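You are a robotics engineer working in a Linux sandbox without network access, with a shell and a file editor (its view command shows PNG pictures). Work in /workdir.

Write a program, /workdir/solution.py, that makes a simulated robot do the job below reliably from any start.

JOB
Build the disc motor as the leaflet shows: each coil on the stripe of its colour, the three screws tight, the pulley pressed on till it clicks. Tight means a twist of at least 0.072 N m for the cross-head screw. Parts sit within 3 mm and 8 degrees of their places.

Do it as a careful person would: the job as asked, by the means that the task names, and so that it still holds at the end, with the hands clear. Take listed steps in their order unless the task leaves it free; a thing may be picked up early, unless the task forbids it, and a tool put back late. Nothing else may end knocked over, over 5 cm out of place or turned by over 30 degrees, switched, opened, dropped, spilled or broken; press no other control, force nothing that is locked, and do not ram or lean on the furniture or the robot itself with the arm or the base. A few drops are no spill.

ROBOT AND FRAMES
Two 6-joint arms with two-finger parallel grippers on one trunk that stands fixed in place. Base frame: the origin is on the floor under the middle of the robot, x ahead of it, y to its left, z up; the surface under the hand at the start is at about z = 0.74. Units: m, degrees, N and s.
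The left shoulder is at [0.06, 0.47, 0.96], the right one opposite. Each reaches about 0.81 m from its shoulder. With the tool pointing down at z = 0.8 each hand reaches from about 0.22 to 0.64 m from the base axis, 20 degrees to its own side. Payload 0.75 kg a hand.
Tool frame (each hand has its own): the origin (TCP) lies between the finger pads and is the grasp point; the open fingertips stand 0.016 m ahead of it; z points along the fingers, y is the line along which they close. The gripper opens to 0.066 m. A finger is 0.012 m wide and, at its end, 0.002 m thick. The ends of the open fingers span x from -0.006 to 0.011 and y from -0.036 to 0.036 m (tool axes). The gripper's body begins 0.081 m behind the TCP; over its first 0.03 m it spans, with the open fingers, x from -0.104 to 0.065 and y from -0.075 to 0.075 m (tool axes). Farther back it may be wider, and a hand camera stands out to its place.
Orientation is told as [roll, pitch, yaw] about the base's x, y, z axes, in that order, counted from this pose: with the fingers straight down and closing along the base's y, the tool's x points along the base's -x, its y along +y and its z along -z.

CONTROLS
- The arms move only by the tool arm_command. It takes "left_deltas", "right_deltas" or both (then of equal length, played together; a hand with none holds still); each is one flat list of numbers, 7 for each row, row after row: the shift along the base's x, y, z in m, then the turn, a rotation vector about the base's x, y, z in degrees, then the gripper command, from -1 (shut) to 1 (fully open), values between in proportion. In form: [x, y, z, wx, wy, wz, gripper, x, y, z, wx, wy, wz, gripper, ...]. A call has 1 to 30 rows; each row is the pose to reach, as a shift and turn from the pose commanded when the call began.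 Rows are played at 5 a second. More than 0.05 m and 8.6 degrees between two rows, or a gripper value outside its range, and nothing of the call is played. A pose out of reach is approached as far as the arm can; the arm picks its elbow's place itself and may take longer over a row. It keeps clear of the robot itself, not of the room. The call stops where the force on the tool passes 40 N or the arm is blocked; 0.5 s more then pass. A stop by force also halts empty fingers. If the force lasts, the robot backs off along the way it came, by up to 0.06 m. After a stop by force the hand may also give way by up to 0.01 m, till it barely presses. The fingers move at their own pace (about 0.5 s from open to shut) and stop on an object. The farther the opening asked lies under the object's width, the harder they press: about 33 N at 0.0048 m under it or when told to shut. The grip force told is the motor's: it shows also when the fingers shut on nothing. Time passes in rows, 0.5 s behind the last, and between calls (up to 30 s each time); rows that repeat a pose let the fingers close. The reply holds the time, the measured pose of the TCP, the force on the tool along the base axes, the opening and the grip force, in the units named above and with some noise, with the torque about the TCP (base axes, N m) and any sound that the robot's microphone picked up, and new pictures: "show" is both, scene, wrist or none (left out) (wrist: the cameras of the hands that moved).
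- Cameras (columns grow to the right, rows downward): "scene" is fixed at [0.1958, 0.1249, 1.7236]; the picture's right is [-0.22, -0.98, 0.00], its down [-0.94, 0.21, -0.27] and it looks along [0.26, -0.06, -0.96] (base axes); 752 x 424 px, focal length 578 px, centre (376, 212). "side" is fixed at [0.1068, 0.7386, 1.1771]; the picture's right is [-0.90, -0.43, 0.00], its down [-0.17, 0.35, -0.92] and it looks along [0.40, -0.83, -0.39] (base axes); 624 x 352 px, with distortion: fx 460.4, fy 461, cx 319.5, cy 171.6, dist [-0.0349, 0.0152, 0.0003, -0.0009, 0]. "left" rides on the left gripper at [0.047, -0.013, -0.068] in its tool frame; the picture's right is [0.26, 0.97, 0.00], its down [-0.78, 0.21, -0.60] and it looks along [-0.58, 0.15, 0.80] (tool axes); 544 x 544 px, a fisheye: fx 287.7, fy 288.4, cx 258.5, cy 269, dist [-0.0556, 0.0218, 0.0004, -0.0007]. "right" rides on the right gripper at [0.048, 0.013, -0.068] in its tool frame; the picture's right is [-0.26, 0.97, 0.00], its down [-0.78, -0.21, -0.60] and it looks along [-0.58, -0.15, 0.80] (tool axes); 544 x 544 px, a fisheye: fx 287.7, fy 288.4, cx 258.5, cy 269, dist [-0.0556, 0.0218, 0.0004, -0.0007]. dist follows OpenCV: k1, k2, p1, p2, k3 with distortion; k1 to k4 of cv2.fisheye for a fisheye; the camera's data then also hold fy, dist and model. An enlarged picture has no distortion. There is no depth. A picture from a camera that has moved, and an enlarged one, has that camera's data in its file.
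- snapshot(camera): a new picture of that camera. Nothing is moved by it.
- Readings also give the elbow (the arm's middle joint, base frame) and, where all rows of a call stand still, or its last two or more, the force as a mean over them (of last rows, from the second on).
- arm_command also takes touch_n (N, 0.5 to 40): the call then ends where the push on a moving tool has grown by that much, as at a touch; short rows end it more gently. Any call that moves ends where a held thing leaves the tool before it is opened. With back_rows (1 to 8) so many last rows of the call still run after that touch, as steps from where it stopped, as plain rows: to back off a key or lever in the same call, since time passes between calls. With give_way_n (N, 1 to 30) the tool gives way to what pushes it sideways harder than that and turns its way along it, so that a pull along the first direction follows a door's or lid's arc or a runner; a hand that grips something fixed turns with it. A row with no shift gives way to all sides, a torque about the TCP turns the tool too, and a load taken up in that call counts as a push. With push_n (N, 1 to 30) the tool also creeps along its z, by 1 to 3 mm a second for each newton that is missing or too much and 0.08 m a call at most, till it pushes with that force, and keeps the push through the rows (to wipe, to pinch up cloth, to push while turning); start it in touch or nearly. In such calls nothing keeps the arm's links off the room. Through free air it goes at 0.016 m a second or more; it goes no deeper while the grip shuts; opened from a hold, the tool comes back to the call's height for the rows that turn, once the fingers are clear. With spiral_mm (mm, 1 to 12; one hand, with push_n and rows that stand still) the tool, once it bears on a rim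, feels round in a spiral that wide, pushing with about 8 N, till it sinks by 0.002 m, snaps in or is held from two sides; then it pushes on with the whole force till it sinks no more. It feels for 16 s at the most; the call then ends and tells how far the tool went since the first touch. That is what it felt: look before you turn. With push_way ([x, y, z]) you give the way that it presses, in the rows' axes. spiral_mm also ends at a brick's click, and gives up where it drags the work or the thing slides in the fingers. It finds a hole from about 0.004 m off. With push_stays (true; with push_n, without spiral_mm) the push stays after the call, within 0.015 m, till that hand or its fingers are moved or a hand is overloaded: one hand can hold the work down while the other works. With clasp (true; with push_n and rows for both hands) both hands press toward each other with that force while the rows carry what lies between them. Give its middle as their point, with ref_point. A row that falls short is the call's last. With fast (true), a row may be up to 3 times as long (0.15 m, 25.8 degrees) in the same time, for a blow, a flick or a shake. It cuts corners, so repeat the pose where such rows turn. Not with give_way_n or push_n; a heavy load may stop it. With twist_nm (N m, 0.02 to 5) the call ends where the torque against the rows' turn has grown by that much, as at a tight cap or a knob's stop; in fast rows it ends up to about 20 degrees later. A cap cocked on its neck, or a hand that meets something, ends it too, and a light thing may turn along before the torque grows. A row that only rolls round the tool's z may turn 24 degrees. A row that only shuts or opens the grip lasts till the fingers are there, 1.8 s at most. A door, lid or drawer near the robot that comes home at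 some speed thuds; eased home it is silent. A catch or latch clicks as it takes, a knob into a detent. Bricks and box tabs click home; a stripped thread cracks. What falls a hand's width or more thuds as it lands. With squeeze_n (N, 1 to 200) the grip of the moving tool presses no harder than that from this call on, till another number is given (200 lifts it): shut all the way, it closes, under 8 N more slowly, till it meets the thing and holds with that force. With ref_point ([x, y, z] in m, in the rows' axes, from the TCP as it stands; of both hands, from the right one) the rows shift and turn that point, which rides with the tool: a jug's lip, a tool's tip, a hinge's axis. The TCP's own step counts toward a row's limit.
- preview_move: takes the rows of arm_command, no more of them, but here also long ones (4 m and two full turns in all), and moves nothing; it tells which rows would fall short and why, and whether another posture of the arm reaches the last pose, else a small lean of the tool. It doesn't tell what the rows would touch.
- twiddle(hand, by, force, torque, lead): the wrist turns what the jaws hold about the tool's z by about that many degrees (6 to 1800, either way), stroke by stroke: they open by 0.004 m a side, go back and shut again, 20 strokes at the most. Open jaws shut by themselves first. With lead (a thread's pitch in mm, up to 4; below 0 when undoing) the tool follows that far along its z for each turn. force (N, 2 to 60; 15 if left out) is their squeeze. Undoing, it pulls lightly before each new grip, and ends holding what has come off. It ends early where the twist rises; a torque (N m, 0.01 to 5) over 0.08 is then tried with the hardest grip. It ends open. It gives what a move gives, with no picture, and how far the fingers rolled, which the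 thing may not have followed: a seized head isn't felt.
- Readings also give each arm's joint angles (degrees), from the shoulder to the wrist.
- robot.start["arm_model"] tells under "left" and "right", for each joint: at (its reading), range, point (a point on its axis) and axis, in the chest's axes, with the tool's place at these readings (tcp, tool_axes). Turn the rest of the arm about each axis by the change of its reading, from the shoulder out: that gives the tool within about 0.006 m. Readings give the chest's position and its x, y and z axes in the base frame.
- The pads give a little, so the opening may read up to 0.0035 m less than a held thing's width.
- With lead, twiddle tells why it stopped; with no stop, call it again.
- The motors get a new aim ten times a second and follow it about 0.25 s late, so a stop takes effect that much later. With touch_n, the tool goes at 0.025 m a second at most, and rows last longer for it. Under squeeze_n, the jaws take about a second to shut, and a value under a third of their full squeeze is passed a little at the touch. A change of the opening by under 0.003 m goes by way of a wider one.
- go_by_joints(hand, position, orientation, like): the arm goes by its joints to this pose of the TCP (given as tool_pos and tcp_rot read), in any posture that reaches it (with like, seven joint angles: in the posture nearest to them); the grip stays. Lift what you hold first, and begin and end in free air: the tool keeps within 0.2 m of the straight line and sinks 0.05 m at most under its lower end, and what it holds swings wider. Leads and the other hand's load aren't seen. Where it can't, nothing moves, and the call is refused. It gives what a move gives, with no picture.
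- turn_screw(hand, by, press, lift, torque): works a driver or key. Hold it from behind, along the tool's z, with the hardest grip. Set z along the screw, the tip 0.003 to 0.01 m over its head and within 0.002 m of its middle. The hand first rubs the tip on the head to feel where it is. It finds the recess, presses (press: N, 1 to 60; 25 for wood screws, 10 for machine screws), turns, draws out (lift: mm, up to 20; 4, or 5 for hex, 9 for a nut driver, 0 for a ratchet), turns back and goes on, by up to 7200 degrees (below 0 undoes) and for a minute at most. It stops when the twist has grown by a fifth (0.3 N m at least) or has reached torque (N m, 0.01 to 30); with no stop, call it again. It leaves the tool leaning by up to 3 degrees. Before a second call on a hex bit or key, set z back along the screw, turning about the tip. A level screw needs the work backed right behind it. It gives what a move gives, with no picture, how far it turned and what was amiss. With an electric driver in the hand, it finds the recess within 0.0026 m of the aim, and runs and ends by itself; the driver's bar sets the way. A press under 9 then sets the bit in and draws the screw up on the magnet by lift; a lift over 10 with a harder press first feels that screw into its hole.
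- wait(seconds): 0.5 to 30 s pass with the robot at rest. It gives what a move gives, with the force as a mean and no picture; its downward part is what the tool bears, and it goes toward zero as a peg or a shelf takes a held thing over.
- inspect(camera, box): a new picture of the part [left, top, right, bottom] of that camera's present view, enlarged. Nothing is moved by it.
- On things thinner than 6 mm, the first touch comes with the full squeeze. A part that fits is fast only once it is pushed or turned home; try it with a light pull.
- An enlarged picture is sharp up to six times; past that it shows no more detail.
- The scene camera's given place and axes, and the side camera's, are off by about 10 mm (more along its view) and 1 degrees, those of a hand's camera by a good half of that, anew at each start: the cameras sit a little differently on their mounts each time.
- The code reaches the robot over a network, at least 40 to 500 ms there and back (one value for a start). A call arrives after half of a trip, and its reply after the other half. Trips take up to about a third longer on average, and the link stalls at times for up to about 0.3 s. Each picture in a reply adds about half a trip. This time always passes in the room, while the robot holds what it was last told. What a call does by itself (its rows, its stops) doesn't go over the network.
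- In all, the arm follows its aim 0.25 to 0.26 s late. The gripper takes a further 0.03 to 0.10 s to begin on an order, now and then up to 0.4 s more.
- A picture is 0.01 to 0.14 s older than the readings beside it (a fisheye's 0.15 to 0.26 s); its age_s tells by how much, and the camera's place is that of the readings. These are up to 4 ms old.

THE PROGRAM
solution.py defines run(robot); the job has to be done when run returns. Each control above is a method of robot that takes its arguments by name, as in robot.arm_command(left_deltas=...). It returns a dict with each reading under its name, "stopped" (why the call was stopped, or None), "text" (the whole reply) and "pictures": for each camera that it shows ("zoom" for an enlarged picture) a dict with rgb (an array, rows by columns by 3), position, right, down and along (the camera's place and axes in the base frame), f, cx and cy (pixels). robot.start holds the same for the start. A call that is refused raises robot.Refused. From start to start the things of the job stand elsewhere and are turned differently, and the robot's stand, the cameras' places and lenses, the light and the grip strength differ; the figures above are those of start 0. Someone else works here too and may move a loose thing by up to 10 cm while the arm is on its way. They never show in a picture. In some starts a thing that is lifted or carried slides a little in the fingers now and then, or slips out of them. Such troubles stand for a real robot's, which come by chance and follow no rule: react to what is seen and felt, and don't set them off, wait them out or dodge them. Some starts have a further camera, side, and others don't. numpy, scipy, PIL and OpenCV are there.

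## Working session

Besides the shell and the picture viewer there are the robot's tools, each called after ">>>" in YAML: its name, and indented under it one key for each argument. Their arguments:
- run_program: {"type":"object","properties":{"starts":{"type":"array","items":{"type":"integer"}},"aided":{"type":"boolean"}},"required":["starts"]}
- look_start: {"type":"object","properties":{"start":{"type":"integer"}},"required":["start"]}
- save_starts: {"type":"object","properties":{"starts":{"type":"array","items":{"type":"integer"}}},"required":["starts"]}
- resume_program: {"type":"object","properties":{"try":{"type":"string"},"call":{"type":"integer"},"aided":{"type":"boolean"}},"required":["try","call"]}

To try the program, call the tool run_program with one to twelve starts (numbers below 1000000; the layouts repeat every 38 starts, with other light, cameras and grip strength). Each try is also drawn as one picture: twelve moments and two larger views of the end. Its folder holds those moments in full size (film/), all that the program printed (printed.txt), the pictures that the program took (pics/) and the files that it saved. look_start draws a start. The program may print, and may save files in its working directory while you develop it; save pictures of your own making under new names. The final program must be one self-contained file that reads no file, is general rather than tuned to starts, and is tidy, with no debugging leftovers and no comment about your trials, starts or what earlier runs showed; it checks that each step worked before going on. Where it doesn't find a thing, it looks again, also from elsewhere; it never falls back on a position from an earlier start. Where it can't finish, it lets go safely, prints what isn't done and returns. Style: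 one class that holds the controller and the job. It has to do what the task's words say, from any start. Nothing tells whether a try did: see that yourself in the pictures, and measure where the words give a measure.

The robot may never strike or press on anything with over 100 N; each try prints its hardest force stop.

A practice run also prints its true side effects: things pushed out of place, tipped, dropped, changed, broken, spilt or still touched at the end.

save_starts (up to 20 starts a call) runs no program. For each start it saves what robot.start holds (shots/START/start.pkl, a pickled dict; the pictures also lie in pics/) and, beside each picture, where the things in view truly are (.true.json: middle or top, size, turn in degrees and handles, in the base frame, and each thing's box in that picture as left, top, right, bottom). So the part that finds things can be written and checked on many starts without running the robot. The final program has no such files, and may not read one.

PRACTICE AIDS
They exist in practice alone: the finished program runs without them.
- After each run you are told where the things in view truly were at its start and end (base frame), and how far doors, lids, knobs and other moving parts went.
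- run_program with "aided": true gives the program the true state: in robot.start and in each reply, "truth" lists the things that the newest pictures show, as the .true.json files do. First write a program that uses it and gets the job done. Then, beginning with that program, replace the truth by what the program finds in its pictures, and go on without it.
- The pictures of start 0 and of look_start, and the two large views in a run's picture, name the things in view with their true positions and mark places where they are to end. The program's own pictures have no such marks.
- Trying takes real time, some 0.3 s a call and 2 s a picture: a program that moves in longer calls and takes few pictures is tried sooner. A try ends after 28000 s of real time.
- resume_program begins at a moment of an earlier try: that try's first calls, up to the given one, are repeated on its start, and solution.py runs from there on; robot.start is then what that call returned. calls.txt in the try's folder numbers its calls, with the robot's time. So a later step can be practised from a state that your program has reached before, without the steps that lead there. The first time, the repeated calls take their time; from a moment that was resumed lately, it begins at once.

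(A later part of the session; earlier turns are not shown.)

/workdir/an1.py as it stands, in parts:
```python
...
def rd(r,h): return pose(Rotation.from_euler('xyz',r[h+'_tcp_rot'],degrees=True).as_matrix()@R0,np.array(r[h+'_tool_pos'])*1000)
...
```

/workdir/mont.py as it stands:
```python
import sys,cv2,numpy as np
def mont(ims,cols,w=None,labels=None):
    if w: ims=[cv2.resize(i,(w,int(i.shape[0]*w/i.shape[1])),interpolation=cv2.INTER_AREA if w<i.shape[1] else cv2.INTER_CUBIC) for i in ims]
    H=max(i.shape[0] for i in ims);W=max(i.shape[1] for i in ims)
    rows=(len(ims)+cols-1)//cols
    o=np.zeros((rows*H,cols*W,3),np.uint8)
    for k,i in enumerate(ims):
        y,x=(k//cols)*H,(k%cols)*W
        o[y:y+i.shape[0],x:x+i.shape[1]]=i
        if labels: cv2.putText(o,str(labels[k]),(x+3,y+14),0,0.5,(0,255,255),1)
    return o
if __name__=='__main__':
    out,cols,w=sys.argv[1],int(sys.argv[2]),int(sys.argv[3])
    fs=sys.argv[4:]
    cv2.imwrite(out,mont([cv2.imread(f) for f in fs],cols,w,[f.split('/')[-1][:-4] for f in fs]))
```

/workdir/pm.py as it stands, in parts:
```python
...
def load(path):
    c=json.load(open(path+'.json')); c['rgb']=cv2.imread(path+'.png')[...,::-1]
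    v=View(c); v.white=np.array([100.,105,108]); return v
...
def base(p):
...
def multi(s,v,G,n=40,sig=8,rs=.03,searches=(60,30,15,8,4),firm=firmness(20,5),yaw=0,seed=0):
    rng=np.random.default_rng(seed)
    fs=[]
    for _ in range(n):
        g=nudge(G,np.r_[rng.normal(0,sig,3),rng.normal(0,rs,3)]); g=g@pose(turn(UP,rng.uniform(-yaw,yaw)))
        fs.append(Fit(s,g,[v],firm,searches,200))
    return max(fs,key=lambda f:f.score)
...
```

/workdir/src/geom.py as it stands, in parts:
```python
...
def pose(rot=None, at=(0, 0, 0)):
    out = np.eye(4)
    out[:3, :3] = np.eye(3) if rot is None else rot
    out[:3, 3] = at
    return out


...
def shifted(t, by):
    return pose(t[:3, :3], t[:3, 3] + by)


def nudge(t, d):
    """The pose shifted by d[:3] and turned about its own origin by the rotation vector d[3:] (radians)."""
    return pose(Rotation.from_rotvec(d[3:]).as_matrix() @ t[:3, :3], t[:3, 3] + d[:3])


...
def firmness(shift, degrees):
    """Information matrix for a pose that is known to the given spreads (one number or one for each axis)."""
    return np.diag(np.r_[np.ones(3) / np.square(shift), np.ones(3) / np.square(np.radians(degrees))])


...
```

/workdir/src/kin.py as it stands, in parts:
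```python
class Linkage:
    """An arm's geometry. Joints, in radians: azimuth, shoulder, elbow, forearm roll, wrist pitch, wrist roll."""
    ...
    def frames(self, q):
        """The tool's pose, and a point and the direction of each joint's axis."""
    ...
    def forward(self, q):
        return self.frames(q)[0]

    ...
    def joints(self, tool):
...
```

```bash
cd /workdir && cat pm.py devlib.py e3.py an1.py
```

```text
# parametric models for dimension fitting
exec(open('src/geom.py').read()+open('src/paint.py').read()+open('src/fit.py').read())
import json
def load(path):
    c=json.load(open(path+'.json')); c['rgb']=cv2.imread(path+'.png')[...,::-1]
    v=View(c); v.white=np.array([100.,105,108]); return v
def draw(v,shape,at,img=None,col=(0,255,0),sc=1,screens=None):
    if img is None: img=cv2.resize(v.rgb[...,::-1],None,fx=sc,fy=sc,interpolation=cv2.INTER_CUBIC)
    t=Trace(shape,at,v,3,1500,screens)
    if t.count:
      for p,s in zip(t.pixels,t.support(at)):
        cv2.circle(img,tuple((((p+.5)*sc-.5)*16).astype(int)),10,col if s>0.3 else (255,0,255),-1,cv2.LINE_AA,4)
    return img
def base(p):
    s=Shape()
    s.lathe([(p['R'],0),(p['R'],p['top']),(p['seat']+p['sch'],p['top']),(p['seat'],p['top']-p['sch']),(p['seat'],p['floor']),(p['hole'],p['floor']),(p['hole'],0)],PLAIN,48,quiet=(0,6))
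    for k in range(3):
        s.lathe([(p['pr'],p['top']),(p['pr'],p['ph']),(p['sr'],p['ph']),(p['sr'],p['sh']-.6),(p['sr']-.6,p['sh']),(p['hr'],p['sh']),(p['hr'],50)],PLAIN,24,polar(p['post'],120*k)[:2],quiet=(2,3,6))
    for k in range(6):
        T=pose(turn(UP,30+60*k)); c=p['core']; a=p['ca']; b=p['cb']
        s.loft([oblong(c-a,c+a,-a,a,p['top']),oblong(c-a,c+a,-a,a,p['c1']),oblong(c-b,c+b,-b,b,p['c2']),oblong(c,c,0,0,p['c2'])],GREY,T)
        s.patch(oblong(p['s0'],p['s1'],-p['sw'],p['sw'],p['top']+p['st']),[BLUE,RED,YELLOW][k%3],PLAIN,T)
    return s
PB=dict(R=72,top=8,seat=15.2,sch=.8,floor=4,hole=6.5,pr=7.5,ph=59,sr=5,sh=62,hr=2.6,post=62,core=37,ca=3.5,cb=2.3,c1=24,c2=27,s0=26,s1=70,sw=7.5,st=.15)
def bundle(build,p,fixed,views,poses,its=4,search=(8,5,3,3),firm=firmness(20,10),wd=0.3):
    names=[k for k in p if k not in fixed]; p=dict(p); p0=dict(p)
    for srch in search:
        s=build(p)
        poses=[Fit(s,a,[v],firm,(srch,),800).at for a,v in zip(poses,views)]
        tr=[Trace(s,a,v,srch,800) for a,v in zip(poses,views)]
        D=[]
        for k in names:
            s2=build({**p,k:p[k]+0.01}); assert s2.ends.shape==s.ends.shape,k
            D.append((s2.ends-s.ends)/0.01)
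        n=len(names);N=n+6*len(views); x=np.zeros(N); Js=[]
        for i,(t,a) in enumerate(zip(tr,poses)):
            S=t.slopes(a); J=np.zeros((t.count,N)); J[:,n+6*i:n+6*i+6]=S
            for j,d in enumerate(D):
                dl=d[t.edge,0]*(1-t.share[:,None])+d[t.edge,1]*t.share[:,None]
                J[:,j]=((dl@a[:3,:3].T)*S[:,:3]).sum(1)
            Js.append(J)
        for sp in np.geomspace(srch/2,0.8,8):
            H=np.diag(np.r_[np.ones(n)*wd,np.tile([1e-2]*3+[10]*3,len(views))]); g=-H@x
            for t,J in zip(tr,Js):
                m,w=t.match(J@x,sp); H+=(J.T*w)@J/sp**2; g+=(J.T*w)@m/sp**2
            x+=np.linalg.solve(H,g)
        for j,k in enumerate(names): p[k]+=x[j]
        poses=[nudge(a,x[n+6*i:n+6*i+6]) for i,a in enumerate(poses)]
    sd=np.sqrt(np.diag(np.linalg.inv(H)))
    print(' '.join(f'{k}={p[k]:.2f}({sd[j]:.2f})' for j,k in enumerate(names)))
    return p,poses
def clipped(r,hx,hy,z,n=24):
    a=np.arange(n)*2*np.pi/n; c,s=np.cos(a),np.sin(a)
    k=np.minimum(r,np.minimum(hx/np.maximum(abs(c),1e-9),hy/np.maximum(abs(s),1e-9)))
    return np.c_[k*c,k*s,np.full(n,float(z))]
def coil(p,col=RED):
    h=p['h']/2; f=p['f']
    fl=lambda z: clipped(p['r'],p['hx'],p['hy'],z); wi=lambda z: clipped(p['wr'],p['wx'],p['wy'],z); ho=lambda z: clipped(99,p['a'],p['a'],z)
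    s=Shape().loft([ho(h),ho(-h),fl(-h),fl(f-h),wi(f-h),wi(h-f),fl(h-f),fl(h),ho(h)],[col,col,col,col,WIRE,col,col,col],quiet=(0,))
    for a,b in ((p['a']+p['g'],p['s1']),(-p['s1'],-p['a']-p['g'])): s.patch(oblong(a,b,-p['sw'],p['sw'],h+p['st']),PLAIN,col)
    return s
PC=dict(h=19,f=1.5,r=14.2,hx=13,hy=12,wr=11.5,wx=11,wy=10,a=4,g=.3,s1=12,sw=4.5,st=.1)
def pulley(p):
    h=p['h']/2
    return Shape().lathe([(p['b'],h),(p['b'],-h),(p['r'],-h),(p['r'],-p['z1']),(p['g'],-p['z2']),(p['g'],p['z2']),(p['r'],p['z1']),(p['r'],h),(p['b'],h)],ORANGE,quiet=(0,))
PP=dict(h=16,b=4,r=16,z1=4.5,z2=.6,g=13)
def sleeve(p):
    h=p['h']/2;c=p['c'];e=p['e']
    return Shape().lathe([(p['b'],h-c),(p['b'],c-h),(p['b']+c,-h),(p['r']-e,-h),(p['r'],e-h),(p['r'],h-e),(p['r']-e,h),(p['b']+c,h),(p['b'],h-c)],BRASS,quiet=(0,))
PS=dict(h=13,b=5.2,r=9,c=.7,e=.3)
def bearing(p):
    h=p['h']/2;c=p['c'];e=p['e']
    return Shape().lathe([(p['b'],h-c),(p['b'],c-h),(p['b']+c,-h),(p['s0'],-h),(p['s1'],-h),(p['r']-e,-h),(p['r'],e-h),(p['r'],h-e),(p['r']-e,h),(p['s1'],h),(p['s0'],h),(p['b']+c,h),(p['b'],h-c)],[GREY,GREY,GREY,DARK,GREY,GREY,GREY,GREY,GREY,DARK,GREY,GREY],quiet=(0,))
PBe=dict(h=9,b=5.1,r=15,c=.8,e=.8,s0=8,s1=12.7)
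def screw(p):
    return Shape().lathe([(0,-10),(p['s']-.5,-10),(p['s'],-9.5),(p['s'],p['z0']),(p['r'],p['z0']),(p['r'],p['z1']),(p['t'],10),(0,10)],DARK,24,quiet=(0,2,3,7))
PSc=dict(s=2.5,z0=6,r=4.6,z1=9,t=3.8)
def rotor(p):
    s=Shape().lathe([(0,0),(5,0),(5,14),(8,14),(8,p['d0']),(p['R'],p['d0']),(p['R'],p['d1']),(p['hr'],p['d1']),(p['hr'],p['hz']),(p['r1'],p['hz']),(p['r1'],p['z1']-.8),(p['r2'],p['z1']),(p['r2'],82.5),(p['r2']-1,83.5),(0,83.5)],[GREY]*4+[DARK]*3+[GREY]*7,48,quiet=(0,14))
    for k in range(8): s.lathe([(p['mr'],p['d1']),(p['mr'],p['d1']+p['mh']),(0,p['d1']+p['mh'])],GREY,16,polar(p['m'],45*k)[:2],quiet=(0,))
    return s
PR=dict(d0=31,d1=36,R=50,hr=10,hz=44,r1=5,z1=67,r2=4,mr=7.5,mh=.4,m=38)
def plate(p):
    s=Shape().lathe([(p['hole'],p['floor']),(p['hole'],0),(p['hr'],0),(p['hr'],p['hz']),(p['seat']+p['ch'],p['hz']),(p['seat'],p['hz']-p['ch']),(p['seat'],p['floor']),(p['hole'],p['floor'])],PLAIN,quiet=(0,))
    for k in range(3):
        T=pose(turn(UP,120*k))
        s.loft([oblong(40,40,0,0,p['a0']),oblong(18,57,-p['aw'],p['aw'],p['a0']),oblong(18,57,-p['aw'],p['aw'],p['a1']),oblong(40,40,0,0,p['a1'])],PLAIN,T)
        s.lathe([(p['eh'],p['e1']),(p['eh'],p['e0']),(p['er'],p['e0']),(p['er'],p['e1']),(p['eh'],p['e1'])],PLAIN,24,polar(64,120*k)[:2],quiet=(0,))
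    return s
PPl=dict(hole=9,floor=3,hr=19.5,hz=10,seat=15.2,ch=1,a0=0.01,a1=6,aw=7,eh=2.9,e0=0,e1=6.01,er=10)
def multi(s,v,G,n=40,sig=8,rs=.03,searches=(60,30,15,8,4),firm=firmness(20,5),yaw=0,seed=0):
    rng=np.random.default_rng(seed)
    fs=[]
    for _ in range(n):
        g=nudge(G,np.r_[rng.normal(0,sig,3),rng.normal(0,rs,3)]); g=g@pose(turn(UP,rng.uniform(-yaw,yaw)))
        fs.append(Fit(s,g,[v],firm,searches,200))
    return max(fs,key=lambda f:f.score)
def guess(v,px,C,R):
    C=np.array(C,float); d=np.linalg.norm(C-v.at[:3,3]); return pose(R,v.at[:3,3]+v.rays(np.array(px,float))*d)
import numpy as np, pickle, time
from scipy.spatial.transform import Rotation as Rot
R0=np.diag([-1.,1,-1])
def rpy2R(a): return Rot.from_euler('xyz',a,degrees=True).as_matrix()@R0
class Dev:
    def __init__(s,robot):
        s.r=robot; s.last=robot.start; s.grip={'left':1.,'right':1.}; s.log=[]; s.n=0
    def pose(s,h): return np.array(s.last[h+'_tool_pos']),rpy2R(s.last[h+'_tcp_rot'])
    def call(s,name,**k):
        t=time.time()
        r=getattr(s.r,name)(**k); s.n+=1
        if 'time_s' in r and 'left_tool_pos' in r: s.last=r
        s.log.append((name,k,{a:b for a,b in r.items() if a!='pictures'},{c:{a:b for a,b in p.items() if a!='rgb'} for c,p in r.get('pictures',{}).items()}))
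        return r
    def rel(s,h,dp=(0,0,0),dw=(0,0,0),grip=None,step=0.03,hold=1,n=None,**k):
        dp=np.array(dp,float);dw=np.array(dw,float)
        if grip is not None: s.grip[h]=grip
        n=n or int(max(1,np.ceil(np.linalg.norm(dp)/step),np.ceil(np.linalg.norm(dw)/8)))
        rows=[[*(dp*i/n),*(dw*i/n),s.grip[h]] for i in range(1,n+1)]
        rows+= [rows[-1]]*hold
        return s.call('arm_command',**{h+'_deltas':[float(x) for r in rows for x in r]},**k)
    def goto(s,h,p,rpy=(0,0,0),it=1,**k):
        R=rpy2R(rpy)
        for _ in range(it):
            p0,Rc=s.pose(h)
            r=s.rel(h,np.array(p)-p0,Rot.from_matrix(R@Rc.T).as_rotvec(degrees=True),**k)
        return r
    def show(s,h,tag=''):
        r=s.last
        print(s.n,tag,'t',r['time_s'],h,np.round(r[h+'_tool_pos'],4),r[h+'_tcp_rot'],'F',r[h+'_wrist_force'],'T',r[h+'_wrist_torque'],'gap',r[h+'_finger_gap'],r[h+'_finger_force'],'stop',r['stopped'])
    def save(s): pickle.dump(s.log,open('log.pkl','wb'))
def toolR(az,tilt,spin=0):
    a,t=np.radians([az,tilt])
    z=np.array([np.sin(t)*np.cos(a),np.sin(t)*np.sin(a),-np.cos(t)]);x=np.array([-np.cos(t)*np.cos(a),-np.cos(t)*np.sin(a),-np.sin(t)])
    return np.c_[x,np.cross(z,x),z]@Rot.from_euler('z',spin,degrees=True).as_matrix()
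def gotoR(d,h,p,R,it=2,**k):
    for _ in range(it):
        p0,Rc=d.pose(h)
        r=d.rel(h,np.array(p)-p0,Rot.from_matrix(R@Rc.T).as_rotvec(degrees=True),**k)
    return r
CAM={'left':np.array([.047,-.013,-.068]),'right':np.array([.048,.013,-.068])}
def campix(d,h,X):
    s=d.r.start; c=s['pictures'][h]; Rs=rpy2R(s[h+'_tcp_rot'])
    Rc=Rs.T@np.c_[c['right'],c['down'],c['along']]
    p,R=d.pose(h)
    v=(R@Rc).T@(np.array(X)-p-R@CAM[h]); r=np.hypot(*v[:2]); th=np.arctan2(r,v[2]); k=c['dist']
    td=th*(1+k[0]*th**2+k[1]*th**4)
    return np.array([c['cx']+c['f']*td*v[0]/r,c['cy']+c['fy']*td*v[1]/r])
def zoom(d,h,X,half):
    u=np.clip(campix(d,h,X),half,544-half)
    return d.call('inspect',camera=h,box=[int(u[0]-half),int(u[1]-half),int(u[0]+half),int(u[1]+half)])
def look(d,h,X,off,az,tilt,spin=0,halves=(90,),safe=0.93):
    R=toolR(az,tilt,spin); v=R@CAM[h]; p=np.array(X)+off*v/np.linalg.norm(v)
    if safe:
        q,Rq=d.pose(h)
        if q[2]<safe: gotoR(d,h,(q[0],q[1],safe),Rq,1)
        gotoR(d,h,(p[0],p[1],max(safe,p[2])),R,1)
    gotoR(d,h,p,R); d.show(h,str(np.round(p,3)))
    for k in halves:
        zoom(d,h,X,k) if k else d.call('snapshot',camera=h)
def run(robot):
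    d=Dev(robot); t0=time.time()
    T={t['name']:t for t in robot.start['truth']}
    B=np.array(T['three-armed end plate']['centre'])+(-.041,.19,0); B[2]=.76
    print('B',B)
    rng=np.random.default_rng(1)
    SH={'left':np.array([.06,.47,.96]),'right':np.array([.06,-.47,.96])}
    gotoR(d,'left',(.33,.36,1.0),toolR(0,0),1)
    for h,N in (('right',22),('left',10)):
        if h=='left': gotoR(d,'right',(.33,-.42,1.0),toolR(0,0),1)
        n=0
        while n<N:
            p=B+np.r_[rng.uniform(-.17,.08),rng.uniform(-.2,.3),rng.uniform(.12,.2)]
            if p[1]<B[1]-.15 and p[2]<.93: continue
            az=np.degrees(np.arctan2(p[1]-SH[h][1],p[0]-.06))
            R=toolR(az+rng.uniform(-40,40),rng.uniform(-10,30),rng.uniform(-70,70))
            w=p-.2*R[:,2]-SH[h]
            if not .42<np.linalg.norm(w)<.60: continue
            v=R.T@(B-p)-CAM[h]; v/=np.linalg.norm(v)
            if v@np.array([-.58,0,.8])<.8 or v[0]<-.62: continue
            gotoR(d,h,p,R,1,hold=3,step=.045); d.call('snapshot',camera=h); n+=1
            if h=='right' and n==2:
                for k in range(4): d.call('wait',seconds=1.0); d.show(h,'wait')
                for ax in (0,2):
                    for sg in (1,-1):
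                        for k in range(4):
                            d.rel(h,np.eye(3)[ax]*.001*sg,hold=0); d.show(h,f'step {ax} {sg}')
                for ax in range(3):
                  for sg in (1,-1):
                    d.rel(h,np.eye(3)[ax]*.02*sg,hold=2,n=3);d.rel(h,-np.eye(3)[ax]*.02*sg,hold=2,n=3); d.show(h,f'back {ax} {sg}'); d.call('snapshot',camera=h)
    for h in ('left','right'):
        for g in (1,0,-.7):
            d.rel(h,grip=g,hold=3); d.show(h); d.call('inspect',camera=h,box=[110,130,410,430])
    d.log.append(('start',B,{a:b for a,b in robot.start.items() if a!='pictures'},{c:{a:b for a,b in p.items() if a!='rgb'} for c,p in robot.start['pictures'].items()}))
    d.save(); print(time.time()-t0)
from pm import *
exec(open('src/kin.py').read())
import pickle,glob,sys
np.set_printoptions(precision=2,suppress=True,linewidth=170)
R0=np.diag([-1.,1,-1])
def rd(r,h): return pose(Rotation.from_euler('xyz',r[h+'_tcp_rot'],degrees=True).as_matrix()@R0,np.array(r[h+'_tool_pos'])*1000)
if __name__=='__main__':
  for run in sorted(glob.glob('runs/006*')):
    L=pickle.load(open(run+'/log.pkl','rb')); st=L[-1][2]
    for h in ('right','left'):
        K=Linkage(st['arm_model'][h],np.array(st['chest position'])*1000)
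        cmd=rd(st,h); q0=K.joints(cmd); rows=[]
        if run[-1]=='3': print(K.links,np.degrees(q0),st[h+'_joint angles'])
        for name,k,r,_ in L[:-1]:
            if name=='arm_command' and h+'_deltas' in k:
                D=np.array(k[h+'_deltas']).reshape(-1,7); c0=cmd
                path=[K.joints(nudge(c0,np.r_[d[:3]*1000,np.radians(d[3:6])])) for d in np.r_[np.zeros((1,7)),D]]
                cmd=nudge(c0,np.r_[D[-1,:3]*1000,np.radians(D[-1,3:6])])
                dq=np.diff(path,axis=0); dq=dq[np.abs(dq).sum(1)>1e-9]
                q=K.joints(rd(r,h))
                if len(dq): rows.append(np.degrees(np.r_[K.joints(cmd)-q,dq[-1],q]))
                if run[-1]=='4' and h=='right' and len(dq): print(rows[-1][:6],rows[-1][6:12],rows[-1][12:].round(0))
        A=np.array(rows)
        print(run,h,'+',np.array([np.median(A[A[:,6+j]>.3,j]) for j in range(6)]),'-',np.array([np.median(A[A[:,6+j]<-.3,j]) for j in range(6)]))
```

View /workdir/start0/pics/000_scene.png

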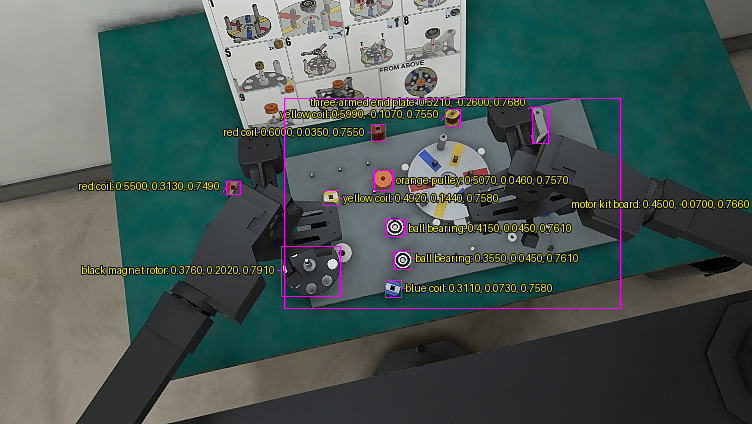

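View /workdir/start0/pics/000_right.png

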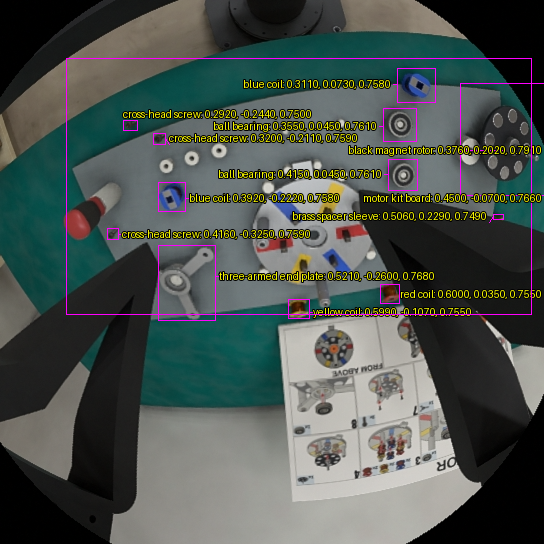

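```bash
cd /workdir && ls runs/006_start3 runs/006_start3/pics | head -30; ls runs/006_start3/pics | wc -l; cat runs/006_start3/pics/010_right.json; python3 - <<'E'
import pickle,numpy as np
L=pickle.load(open('runs/006_start3/log.pkl','rb'))
print(len(L)); print([ (i,l[0]) for i,l in enumerate(L)][:12])
print(L[2][2].keys()); print(L[2][3]); print(L[1][2]['text'])
print(L[-1][2]['arm_model'])
E
```

```text
runs/006_start3:
calls.txt
film
film.png
log.pkl
pics
printed.txt
solution.py

runs/006_start3/pics:
000_left.json
000_left.png
000_right.json
000_right.png
000_scene.json
000_scene.png
000_side.json
000_side.png
004_right.json
004_right.png
006_right.json
006_right.png
034_right.json
034_right.png
037_right.json
037_right.png
041_right.json
041_right.png
045_right.json
045_right.png
96
117
[(0, 'arm_command'), (1, 'arm_command'), (2, 'snapshot'), (3, 'arm_command'), (4, 'snapshot'), (5, 'wait'), (6, 'wait'), (7, 'wait'), (8, 'wait'), (9, 'arm_command'), (10, 'arm_command'), (11, 'arm_command')]
dict_keys(['stopped', 'text', 'taken', 'truth'])
{'right': {'position': array([ 0.3245, -0.153 ,  1.001 ]), 'right': array([0.8228, 0.5487, 0.1486]), 'down': array([ 0.3553, -0.7004,  0.6191]), 'along': array([ 0.4437, -0.4566, -0.7711]), 'f': 287.7, 'cx': 258.5, 'cy': 269.0, 'fy': 288.4, 'dist': array([-0.0556,  0.0218,  0.0004, -0.0007]), 'model': 'fisheye', 'age_s': 0.24}}
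time_s: 5.0
left_tool_pos: [0.3305, 0.3581, 1.0023]
left_tcp_rot: [-0.4, 0.4, -0.2]
left_wrist_force: [7.5, -4.1, 2.2]
left_mean force: [8.24, -3.02, 2.57]
left_wrist_torque: [0.02, 0.28, 0.0]
left_finger_gap: 0.0663
left_finger_force: 0.1
left_joint angles: [22.1, -11.1, 0.0, 113.4, 0.5, 78.0, 21.8]
left_elbow: [0.0609, 0.4704, 1.2652]
right_tool_pos: [0.3608, -0.1903, 0.9357]
right_tcp_rot: [7.7, -4.3, -41.9]
right_wrist_force: [8.8, 8.7, 0.1]
right_mean force: [8.67, 8.32, -0.68]
right_wrist_torque: [-0.14, 0.25, -0.05]
right_finger_gap: 0.066
right_finger_force: 0.0
right_joint angles: [44.7, 8.9, 0.0, 103.4, -4.3, 59.8, 88.2]
right_elbow: [0.1334, -0.3964, 1.2469]
right joints allow a turn about the tool's z of: [80.0, -260.0]
chest position: [-0.0, -0.0, 0.96]
chest axes: [[1.0, 0.0, 0.0], [0.0, 1.0, 0.0], [0.0, 0.0, 1.0]]
{'left': {'at': [51.61, 15.12, 0.0, 82.09, 0.03, 83.86, 51.4], 'range': [[-175.0, 175.0], [-104.0, 70.0], [0.0, 0.0], [2.0, 178.0], [-175.0, 175.0], [-105.0, 126.0], [-175.0, 175.0]], 'point': [[0.06, 0.47, -0.048], [0.06, 0.47, 0.0], [0.06, 0.47, 0.0], [0.1443, 0.3636, 0.2741], [0.2675, 0.2081, 0.249], [0.3291, 0.1303, 0.2365], [0.3279, 0.1318, 0.1317]], 'axis': [[0.0, 0.0, -1.0], [0.7839, 0.621, 0.0], [0.0, 0.0, 0.0], [0.7839, 0.621, 0.0], [-0.616, 0.7777, 0.1254], [0.7838, 0.621, -0.0005], [0.0118, -0.0142, 0.9998]], 'slides': [False, False, False, False, False, False, False], 'tcp': [0.3268, 0.1331, 0.0368], 'tool_axes': [[-0.9999, 0.0029, 0.0111], [0.003, 0.9999, 0.0142], [-0.011, 0.0142, -0.9998]]}, 'right': {'at': [42.32, 13.74, 0.0, 81.53, 0.01, 85.61, 42.03], 'range': [[-175.0, 175.0], [-104.0, 70.0], [0.0, 0.0], [2.0, 178.0], [-175.0, 175.0], [-105.0, 126.0], [-175.0, 175.0]], 'point': [[0.06, -0.47, -0.048], [0.06, -0.47, 0.0], [0.06,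 -0.47, 0.0], [0.1555, -0.3831, 0.2773], [0.3027, -0.249, 0.2589], [0.3763, -0.1819, 0.2497], [0.3751, -0.183, 0.145]], 'axis': [[0.0, 0.0, 1.0], [-0.6733, 0.7394, 0.0], [0.0, 0.0, 0.0], [-0.6733, 0.7394, 0.0], [0.7362, 0.6705, -0.0919], [-0.6733, 0.7394, 0.0001], [-0.0115, -0.0103, -0.9999]], 'slides': [False, False, False, False, False, False, False], 'tcp': [0.3741, -0.184, 0.05], 'tool_axes': [[-0.9999, -0.0042, 0.0107], [-0.0044, 0.9999, -0.0102], [-0.0107, -0.0103, -0.9999]]}}cat: runs/006_start3/pics/010_right.json: No such file or directory
```

```bash
cd /workdir && cat > an2.py <<'E'
from an1 import *
PBf=dict(R=74.7,top=12,seat=15.2,sch=1,floor=7,hole=6.9,pr=7,ph=60,sr=4.75,sh=63,hr=2.7,post=64,core=38,ca=3.7,cb=2.5,c1=28,c2=30.3,s0=27,s1=72,sw=8,st=.15)
S=base(PBf)
BC={'3':(480,-120),'4':(480,-70),'5':(530,-120),'9':(480,30)}
out={}
for run in sorted(glob.glob('runs/006*')):
    L=pickle.load(open(run+'/log.pkl','rb')); st=L[-1][2]
    files=sorted(glob.glob(run+'/pics/*.png')); files=[f for f in files if '/000_' not in f]
    B=pose(None,(*BC[run[-1]],749)); k=0; last=None; rows=[]
    for name,kw,r,meta in L[:-1]:
        if 'right_tool_pos' in r: last=r
        if name in('snapshot','inspect'):
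            f=files[k]; k+=1
            if name=='inspect': continue
            h=kw['camera']; v=load(f[:-4])
            assert np.allclose(v.told[:3,3],meta[h]['position']*1000,atol=.2),f
            prev=[x for x in rows if x['h']==h]
            fs=[]
            if prev:
                g=prev[-1]['Bt']; fs.append(Fit(S,g,[v],firmness(20,5),(30,15,8,4,3),300))
            if not fs or fs[0].score<.6:
                fs.append(multi(S,v,B,n=12,sig=10))
            F=max(fs,key=lambda f:f.score); F=Fit(S,F.at,[v],firmness(20,5),(3,3),600)
            rows.append(dict(h=h,f=f,Bt=F.at,told=v.told,true=B@inv(F.at)@v.told,tool=rd(last,h),score=F.score,info=F.info,F=last[h+'_wrist_force'],T=last[h+'_wrist_torque'],qa=last[h+'_joint angles']))
            print(run[-1],h,f[-14:],round(F.score,2),(gap(F.at,B)*[1,1,1,57.3,57.3,57.3]))
    out[run[-1]]=(rows,st)
pickle.dump(out,open('cal006.pkl','wb'))
E
time python3 an2.py > v/an2.txt; awk 'NR<=42' v/an2.txt; awk '{if($4<0.55)print}' v/an2.txt
```

```text
3 right /004_right.png 0.66 [ 5.58 -1.88 -4.77 -0.26 -0.12 -0.5 ]
3 right /006_right.png 0.66 [ 5.16 -0.27 -3.99 -0.16 -0.57 -0.47]
3 right /034_right.png 0.65 [ 5.02 -0.12 -3.98 -0.22 -0.5  -0.48]
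3 right /037_right.png 0.66 [ 5.13 -0.09 -4.08 -0.21 -0.54 -0.44]
3 right /041_right.png 0.65 [ 4.96 -0.09 -3.85 -0.19 -0.45 -0.49]
3 right /045_right.png 0.66 [ 5.08 -0.17 -4.09 -0.15 -0.51 -0.45]
3 right /048_right.png 0.66 [ 5.23 -0.15 -4.11 -0.22 -0.5  -0.43]
3 right /052_right.png 0.66 [ 5.   -0.01 -3.68 -0.17 -0.47 -0.45]
3 right /054_right.png 0.67 [ 5.84  0.57 -4.79 -0.78  0.27 -0.56]
3 right /057_right.png 0.64 [ 5.89 -0.31 -6.58 -0.53 -0.14 -0.55]
3 right /059_right.png 0.62 [ 6.28  2.68 -5.14 -0.29 -0.39 -0.49]
3 right /061_right.png 0.68 [ 4.58  0.86 -4.52 -0.37 -0.52 -0.47]
3 right /064_right.png 0.68 [-1.75  4.4  -5.81 -0.3  -0.23 -0.57]
3 right /067_right.png 0.66 [ 3.07  3.7  -5.06 -0.51 -0.2  -0.5 ]
3 right /069_right.png 0.63 [ 4.03 -1.61 -3.91 -0.6  -0.21 -0.79]
3 right /072_right.png 0.46 [ 4.94  0.51 -7.43 -0.63 -0.56 -0.65]
3 right /074_right.png 0.54 [ 4.54  1.82 -4.49 -0.51 -1.07 -0.47]
3 right /077_right.png 0.43 [ 5.2  -2.6  -4.44 -0.24 -0.73 -0.61]
3 right /079_right.png 0.66 [ 5.46  0.21 -5.92 -0.64 -0.01 -0.6 ]
3 right /082_right.png 0.68 [ 3.4   3.91 -3.81 -0.29 -0.15 -0.56]
3 right /084_right.png 0.7 [ 2.74  3.34 -5.25 -0.55 -0.29 -0.69]
3 right /086_right.png 0.66 [ 3.92  1.11 -4.4  -0.44 -0.33 -0.59]
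3 right /089_right.png 0.69 [ 6.01  2.42 -3.2  -0.36 -0.21 -0.61]
3 right /091_right.png 0.61 [ 4.5   3.67 -4.42 -0.12 -0.9  -0.64]
3 right /093_right.png 0.63 [ 2.78  2.75 -4.63 -0.36 -0.6  -0.59]
3 right /096_right.png 0.65 [ 4.4  -0.48 -4.44 -0.17 -0.28 -0.59]
3 right /098_right.png 0.41 [ 4.36  1.23 -4.85 -0.64 -0.86 -0.45]
3 right /100_right.png 0.59 [ 4.67  1.72 -4.84 -0.26 -0.36 -0.55]
3 left s/104_left.png 0.45 [-14.9   -0.27  -3.88   0.08   1.22  -3.21]
3 left s/107_left.png 0.5 [ -2.44  -0.77 -12.03   1.56   1.71  -3.34]
3 left s/109_left.png 0.07 [46.11  8.16 -8.64 -3.61  2.54 -1.37]
3 left s/111_left.png 0.51 [-11.85   1.95  -8.15   1.13   1.8   -3.24]
3 left s/114_left.png 0.53 [-12.34   0.35  -5.55   0.25   1.55  -3.93]
3 left s/116_left.png 0.07 [32.5  40.32 62.82 -6.95  2.91 -1.36]
3 left s/118_left.png 0.46 [-11.15   3.59  -0.48  -0.5    1.58  -3.49]
3 left s/121_left.png 0.47 [ -7.61   5.06 -13.08   0.72   2.04  -2.83]
3 left s/123_left.png 0.18 [-13.96   2.66  -3.41  -0.31   1.97  -3.46]
3 left s/125_left.png 0.14 [-11.28   3.96  -9.33  -1.83  -0.49   0.75]
4 right /003_right.png 0.62 [ 2.52  0.29 -5.95 -0.87 -1.    0.98]
4 right /006_right.png 0.69 [-1.14  0.39 -9.32 -0.77 -0.82  1.16]
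4 right /032_right.png 0.69 [-1.53  0.22 -9.55 -0.72 -0.71  1.17]
4 right /036_right.png 0.69 [-1.26  0.32 -9.53 -0.9  -0.87  1.14]
3 right /072_right.png 0.46 [ 4.94  0.51 -7.43 -0.63 -0.56 -0.65]
3 right /074_right.png 0.54 [ 4.54  1.82 -4.49 -0.51 -1.07 -0.47]
3 right /077_right.png 0.43 [ 5.2  -2.6  -4.44 -0.24 -0.73 -0.61]
3 right /098_right.png 0.41 [ 4.36  1.23 -4.85 -0.64 -0.86 -0.45]
3 left s/104_left.png 0.45 [-14.9   -0.27  -3.88   0.08   1.22  -3.21]
3 left s/107_left.png 0.5 [ -2.44  -0.77 -12.03   1.56   1.71  -3.34]
3 left s/109_left.png 0.07 [46.11  8.16 -8.64 -3.61  2.54 -1.37]
3 left s/111_left.png 0.51 [-11.85   1.95  -8.15   1.13   1.8   -3.24]
3 left s/114_left.png 0.53 [-12.34   0.35  -5.55   0.25   1.55  -3.93]
3 left s/116_left.png 0.07 [32.5  40.32 62.82 -6.95  2.91 -1.36]
3 left s/118_left.png 0.46 [-11.15   3.59  -0.48  -0.5    1.58  -3.49]
3 left s/121_left.png 0.47 [ -7.61   5.06 -13.08   0.72   2.04  -2.83]
3 left s/123_left.png 0.18 [-13.96   2.66  -3.41  -0.31   1.97  -3.46]
3 left s/125_left.png 0.14 [-11.28   3.96  -9.33  -1.83  -0.49   0.75]
4 right /065_right.png 0.16 [ 0.82  0.68 -7.84 -1.25 -2.13  1.72]
4 right /073_right.png 0.46 [-1.7  -3.87 -8.59 -0.79 -0.04  0.67]
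4 right /080_right.png 0.46 [ 0.96 -0.59 -5.21 -0.57 -0.74  0.99]
4 right /099_right.png 0.42 [ 4.27  0.9  -5.64 -1.31 -1.66  0.73]
4 left s/108_left.png 0.11 [-12.2   21.86 -22.3   -1.71   0.87   1.73]
4 left s/117_left.png 0.2 [-16.6   18.33 -21.14   3.     1.63  -2.25]
4 left s/120_left.png 0.48 [ -5.12  11.25 -19.09   3.64   0.66  -3.  ]
5 right /066_right.png 0.31 [  3.22   8.4  -15.3    1.54  -1.96   3.32]
5 right /074_right.png 0.54 [  3.49   0.42 -17.68  -0.11  -1.18   2.91]
5 right /081_right.png 0.39 [  4.4    4.7  -14.76   0.6   -1.63   3.04]
5 right /100_right.png 0.51 [ 17.65   9.38 -14.65   0.    -2.23   3.19]
5 left s/107_left.png 0.14 [ 41.23 -35.24 -17.74  -5.68  -2.63   0.21]
5 left s/111_left.png 0.3 [ 22.47  26.6  -13.    24.95  15.13   1.43]
5 left s/116_left.png 0.25 [-8.67  4.79 15.52 -2.89  2.31  4.46]
5 left s/118_left.png 0.31 [-0.44  1.29 17.01 -4.07  0.97  5.13]
5 left s/121_left.png 0.26 [13.32 -3.77 19.87 -4.18  1.32  3.66]
5 left s/123_left.png 0.1 [-13.76  28.78 -33.73  -3.07   5.84   3.67]
5 left s/125_left.png 0.29 [ 1.93  1.42 19.57 -3.73  0.84  4.97]
9 right /059_right.png 0.51 [-23.35  10.36  16.04   3.93   1.49   2.55]
9 right /064_right.png 0.46 [-17.67   7.42  11.46   3.35   1.12   1.64]
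9 right /071_right.png 0.24 [-21.97  22.5   10.01   4.48   1.45   1.45]
9 left s/118_left.png 0.27 [-18.68 -13.82  -6.11   0.35  -0.45  -6.57]
9 left s/120_left.png 0.54 [  1.02 -10.63  -1.03   0.97  -1.65  -6.28]
9 left s/127_left.png 0.19 [-18.24  15.94 -14.28   1.84   2.67  -3.09]
real	2m22.177s
user	4m37.481s
sys	0m0.458s
```

```bash
cd /workdir && cat > an3.py <<'E'
from an1 import *
out=pickle.load(open('cal006.pkl','rb'))
BC={'3':(480,-120),'4':(480,-70),'5':(530,-120),'9':(480,30)}
def grav(K,q):
    T,P,A=K.frames(q)
    # masses at mid upper arm, mid forearm, hand
    ms=[((P[1]+P[2])/2,0.8,1),((P[2]+P[4])/2,0.8,3),(P[4]+100*T[:3,2],0.9,5)]
    t=np.zeros(6)
    for c,m,j in ms:
        for i in range(j+1): t[i]+=A[i]@np.cross((c-P[i])/1000,[0,0,-9.81*m])
    return t
def model(x,K,r,use):
    q=r['q'].copy()
    q=q+x[0:6]*use[0]
    if use[1]: q=q+x[6:12]*r['g']
    if use[3]: q=q+x[24:30]*(r['q']-r['q0'])
    if use[5]: q=q+x[33:39]*r['sg']
    L=K.links.copy()
    if use[4]: K.links=L+x[30:33]*1000
    T=K.forward(q); K.links=L
    if use[2]: T=nudge(shifted(T,-K.shoulder),np.zeros(6)); T=shifted(pose(Rotation.from_rotvec(x[21:24]).as_matrix(),x[18:21]*1000)@T,K.shoulder)
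    return T@nudge(r['M'],np.r_[x[12:15]*1000,x[15:18]])
if __name__=='__main__':
 for s,(rows,st) in out.items():
  for h in ('right',):
    K=Linkage(st['arm_model'][h],np.array(st['chest position'])*1000)
    R=[r for r in rows if r['h']==h and r['score']>.4]
    B=pose(None,(*BC[s],749))
    for r in R:
        r['q']=K.joints(r['tool']); r['M']=inv(r['tool'])@r['told']; r['g']=grav(K,r['q']); r['sg']=np.zeros(6)
    q0=np.mean([r['q'] for r in R],0); M=R[0]['M']
    for r in R: r['q0']=q0
    print(s,h,len(R),'M spread',np.std([gap(r['M'],M) for r in R],0)*[1,1,1,57,57,57])
    def res(x,use,prior=True):
        o=[]
        for r in R:
            Bm=model(x,K,r,use)@inv(r['told'])@r['Bt']
            o.append(gap(Bm,B)*[1,1,1,100,100,100])
        o=np.array(o)
        return np.r_[o.ravel(),x*5] if prior else o
    for use in ([1,0,0,0,0,0],[1,0,1,0,0,0],[1,1,1,0,0,0],[1,0,1,1,0,0],[1,1,1,1,0,0],[1,1,1,1,1,0]):
        f=least_squares(res,np.zeros(39),args=(use,))
        print(use,'rms',np.sqrt((res(f.x,use,False)**2).mean(0))*[1,1,1,.573,.573,.573])
        x=f.x
        if use in([1,0,1,0,0,0],[1,1,1,0,0,0],[1,1,1,1,1,0]): print('    off',np.degrees(x[:6]),'sag',np.degrees(x[6:12]),'mount',x[12:15]*1000,np.degrees(x[15:18]),'base',x[18:21]*1000,np.degrees(x[21:24]),'gain',x[24:30]*100,'len',x[30:33]*1000)
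E
export OMP_NUM_THREADS=1; time python3 an3.py
```

```text
3 right 28 M spread [0.28 0.31 0.19 0.03 0.04 0.03]
[1, 0, 0, 0, 0, 0] rms [0.25 0.2  0.45 0.15 0.29 0.09]
[1, 0, 1, 0, 0, 0] rms [0.23 0.21 0.39 0.13 0.27 0.06]
    off [-0.04 -0.19  0.35  0.47 -0.11 -0.41] sag [-0.  0.  0.  0. -0.  0.] mount [ 3.58 -0.69 -5.49] [-0.07 -0.08 -0.35] base [ 1.53 -1.56  0.71] [ 0.14  0.18 -0.04] gain [0. 0. 0. 0. 0. 0.] len [0. 0. 0.]
[1, 1, 1, 0, 0, 0] rms [0.22 0.21 0.39 0.13 0.26 0.06]
    off [-0.04 -0.35  0.43  0.49 -0.08 -0.43] sag [-0.    0.01 -0.02 -0.36 -0.07 -0.  ] mount [ 3.59 -0.66 -6.37] [-0.07 -0.08 -0.35] base [ 1.62 -1.4  -0.41] [ 0.06  0.25 -0.04] gain [0. 0. 0. 0. 0. 0.] len [0. 0. 0.]
[1, 0, 1, 1, 0, 0] rms [0.23 0.2  0.38 0.13 0.26 0.06]
[1, 1, 1, 1, 0, 0] rms [0.24 0.21 0.38 0.11 0.25 0.06]
[1, 1, 1, 1, 1, 0] rms [0.21 0.2  0.37 0.12 0.24 0.06]
    off [-0.03  0.7  -0.19  0.48  0.26 -0.13] sag [ 0.   -0.15  0.02 -0.78 -0.93 -0.  ] mount [ 3.75 -1.18 -3.96] [-0.12 -0.08 -0.63] base [ 2.39 -0.6  -3.68] [-0.19  0.47 -0.03] gain [-0.07  0.44 -0.41 -0.34 -0.93  0.01] len [ 0.98 -2.8  -3.96]
4 right 27 M spread [0.28 0.4  0.18 0.03 0.06 0.03]
[1, 0, 0, 0, 0, 0] rms [0.26 0.24 0.42 0.2  0.26 0.11]
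[1, 0, 1, 0, 0, 0] rms [0.23 0.22 0.38 0.18 0.25 0.06]
    off [-0.13 -0.21  0.5   1.08 -0.6   0.94] sag [-0. -0. -0. -0. -0.  0.] mount [-0.51  0.78 -6.92] [ 0.42  0.26 -0.51] base [ 1.89 -1.91  0.53] [ 0.2   0.06 -0.13] gain [0. 0. 0. 0. 0. 0.] len [0. 0. 0.]
[1, 1, 1, 0, 0, 0] rms [0.23 0.22 0.36 0.17 0.24 0.06]
    off [-0.13 -0.67  0.94  1.09 -0.44  0.92] sag [-0.    0.01 -0.13 -0.62 -0.15  0.  ] mount [-0.45  0.81 -9.12] [ 0.43  0.25 -0.48] base [ 2.38 -1.57 -2.58] [ 0.01  0.24 -0.13] gain [0. 0. 0. 0. 0. 0.] len [0. 0. 0.]
[1, 0, 1, 1, 0, 0] rms [0.23 0.23 0.36 0.18 0.24 0.07]
[1, 1, 1, 1, 0, 0] rms [0.24 0.23 0.33 0.17 0.24 0.06]
[1, 1, 1, 1, 1, 0] rms [0.21 0.23 0.33 0.17 0.24 0.06]
    off [-0.12 -0.98  1.91  1.1  -0.37  0.79] sag [-0.    0.06 -0.43  0.29  0.08  0.  ] mount [-0.34  0.77 -4.53] [ 0.4   0.21 -0.35] base [ 2.61 -1.29 -4.31] [-0.06  0.31 -0.12] gain [ 0.02 -1.29 -0.59  1.04 -0.23 -0.01] len [ 1.8  -1.98 -4.53]
5 right 26 M spread [0.25 0.23 0.15 0.03 0.03 0.03]
[1, 0, 0, 0, 0, 0] rms [0.34 0.25 0.7  0.39 0.36 0.11]
[1, 0, 1, 0, 0, 0] rms [0.23 0.17 0.28 0.13 0.13 0.04]
    off [-0.06 -0.65 -0.17  0.53  1.6   1.71] sag [-0. -0.  0. -0. -0. -0.] mount [  5.88   6.35 -15.36] [ 0.33 -0.27  1.15] base [ 4.81 -2.36  0.28] [ 0.29  0.9  -0.06] gain [0. 0. 0. 0. 0. 0.] len [0. 0. 0.]
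[1, 1, 1, 0, 0, 0] rms [0.22 0.17 0.29 0.13 0.12 0.04]
    off [-0.06 -0.91  0.29  0.55  1.69  1.62] sag [-0.    0.01 -0.14 -0.02  0.22 -0.  ] mount [  5.96   6.46 -15.3 ] [ 0.34 -0.29  1.22] base [ 4.96 -2.29 -0.4 ] [ 0.24  0.97 -0.06] gain [0. 0. 0. 0. 0. 0.] len [0. 0. 0.]
[1, 0, 1, 1, 0, 0] rms [0.23 0.17 0.28 0.13 0.12 0.04]
[1, 1, 1, 1, 0, 0] rms [0.23 0.15 0.28 0.13 0.12 0.05]
[1, 1, 1, 1, 1, 0] rms [0.22 0.16 0.27 0.13 0.12 0.04]
    off [-0.06 -0.69  0.57  0.54  1.49  1.62] sag [-0.    0.   -0.2  -0.39  0.64 -0.  ] mount [ 6.06  6.37 -7.4 ] [ 0.32 -0.3   1.23] base [ 4.55 -2.6   0.33] [ 0.21  1.01 -0.06] gain [-0.14 -0.41 -0.24 -0.51  0.26 -0.01] len [ 1.18 -0.57 -7.4 ]
9 right 27 M spread [0.29 0.13 0.14 0.04 0.07 0.03]
[1, 0, 0, 0, 0, 0] rms [0.56 1.18 0.71 0.43 0.31 0.21]
[1, 0, 1, 0, 0, 0] rms [0.26 0.29 0.21 0.15 0.16 0.09]
    off [ 0.43  0.83  0.28 -2.86  1.31  1.73] sag [-0.  0.  0. -0.  0. -0.] mount [-8.19 -0.22  0.5 ] [ 0.5  -0.31  1.58] base [6.93 0.98 0.04] [-0.2  -0.92  0.43] gain [0. 0. 0. 0. 0. 0.] len [0. 0. 0.]
[1, 1, 1, 0, 0, 0] rms [0.19 0.26 0.19 0.15 0.15 0.1 ]
    off [ 0.44  0.45  1.66 -2.87  1.49  1.56] sag [ 0.    0.03 -0.37  0.31  0.17  0.  ] mount [-8.02 -0.15  0.29] [ 0.48 -0.36  1.76] base [ 7.36  1.44 -1.49] [-0.2  -0.89  0.44] gain [0. 0. 0. 0. 0. 0.] len [0. 0. 0.]
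[1, 0, 1, 1, 0, 0] rms [0.19 0.21 0.24 0.15 0.14 0.09]
[1, 1, 1, 1, 0, 0] rms [0.19 0.21 0.21 0.15 0.13 0.09]
[1, 1, 1, 1, 1, 0] rms [0.17 0.2  0.19 0.13 0.14 0.08]
    off [ 0.44  0.81  0.95 -2.88  1.1   1.5 ] sag [-0.    0.04 -0.33 -0.29  1.28 -0.  ] mount [-8.09 -0.18 -0.26] [ 0.48 -0.34  1.82] base [7.87 2.14 0.85] [-0.44 -0.72  0.44] gain [-0.13  0.03  1.1  -0.52  1.75 -0.03] len [ 0.28 -3.48 -0.26]
real	0m56.875s
user	0m56.606s
sys	0m0.150s
```

```bash
cd /workdir && ls runs/006_start3/pics | tail -12 | grep png; python3 mont.py v/a.png 3 500 $(ls runs/006_start3/pics/*.png | tail -6); python3 - <<'E'
import json,glob,collections
names=collections.Counter()
for s in range(26):
    T={}
    for f in glob.glob(f'/workdir/shots/{s}/pics/*.true.json'):
        J=json.load(open(f))
        for t in (J if isinstance(J,list) else J.get('things',[])):
            names[t['name']]+=1; T[t['name']]=t
    b=T.get('motor kit board')
    if b: 
        c=b.get('centre') or b.get('middle') or b.get('top')
        import numpy as np
        B=np.array(c[:2])*1000+(30,0)
        d=[min(np.hypot(*(B+o-(60,470))),np.hypot(*(B+o-(60,-470)))) for o in ((0,0),(64,0),(-32,55.4),(-32,-55.4))]
        print(s,B,np.round(d),end=' | ' if s%2==0 else '\n')
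print(names)
E
```

```text
128_zoom.png
130_zoom.png
132_zoom.png
134_zoom.png
137_zoom.png
139_zoom.png
0 [480. -70.] [580. 628. 598. 519.] | 16 [ 430. -170.] [476. 528. 490. 417.] | 23 [ 480. -170.] [516. 569. 526. 459.]
Counter({'cross-head screw': 300, 'red coil': 208, 'yellow coil': 208, 'blue coil': 208, 'ball bearing': 208, 'black magnet rotor': 104, 'brass spacer sleeve': 104, 'three-armed end plate': 104, 'orange pulley': 104, 'stubby screwdriver': 88, 'motor base': 16, 'motor kit board': 12})
```

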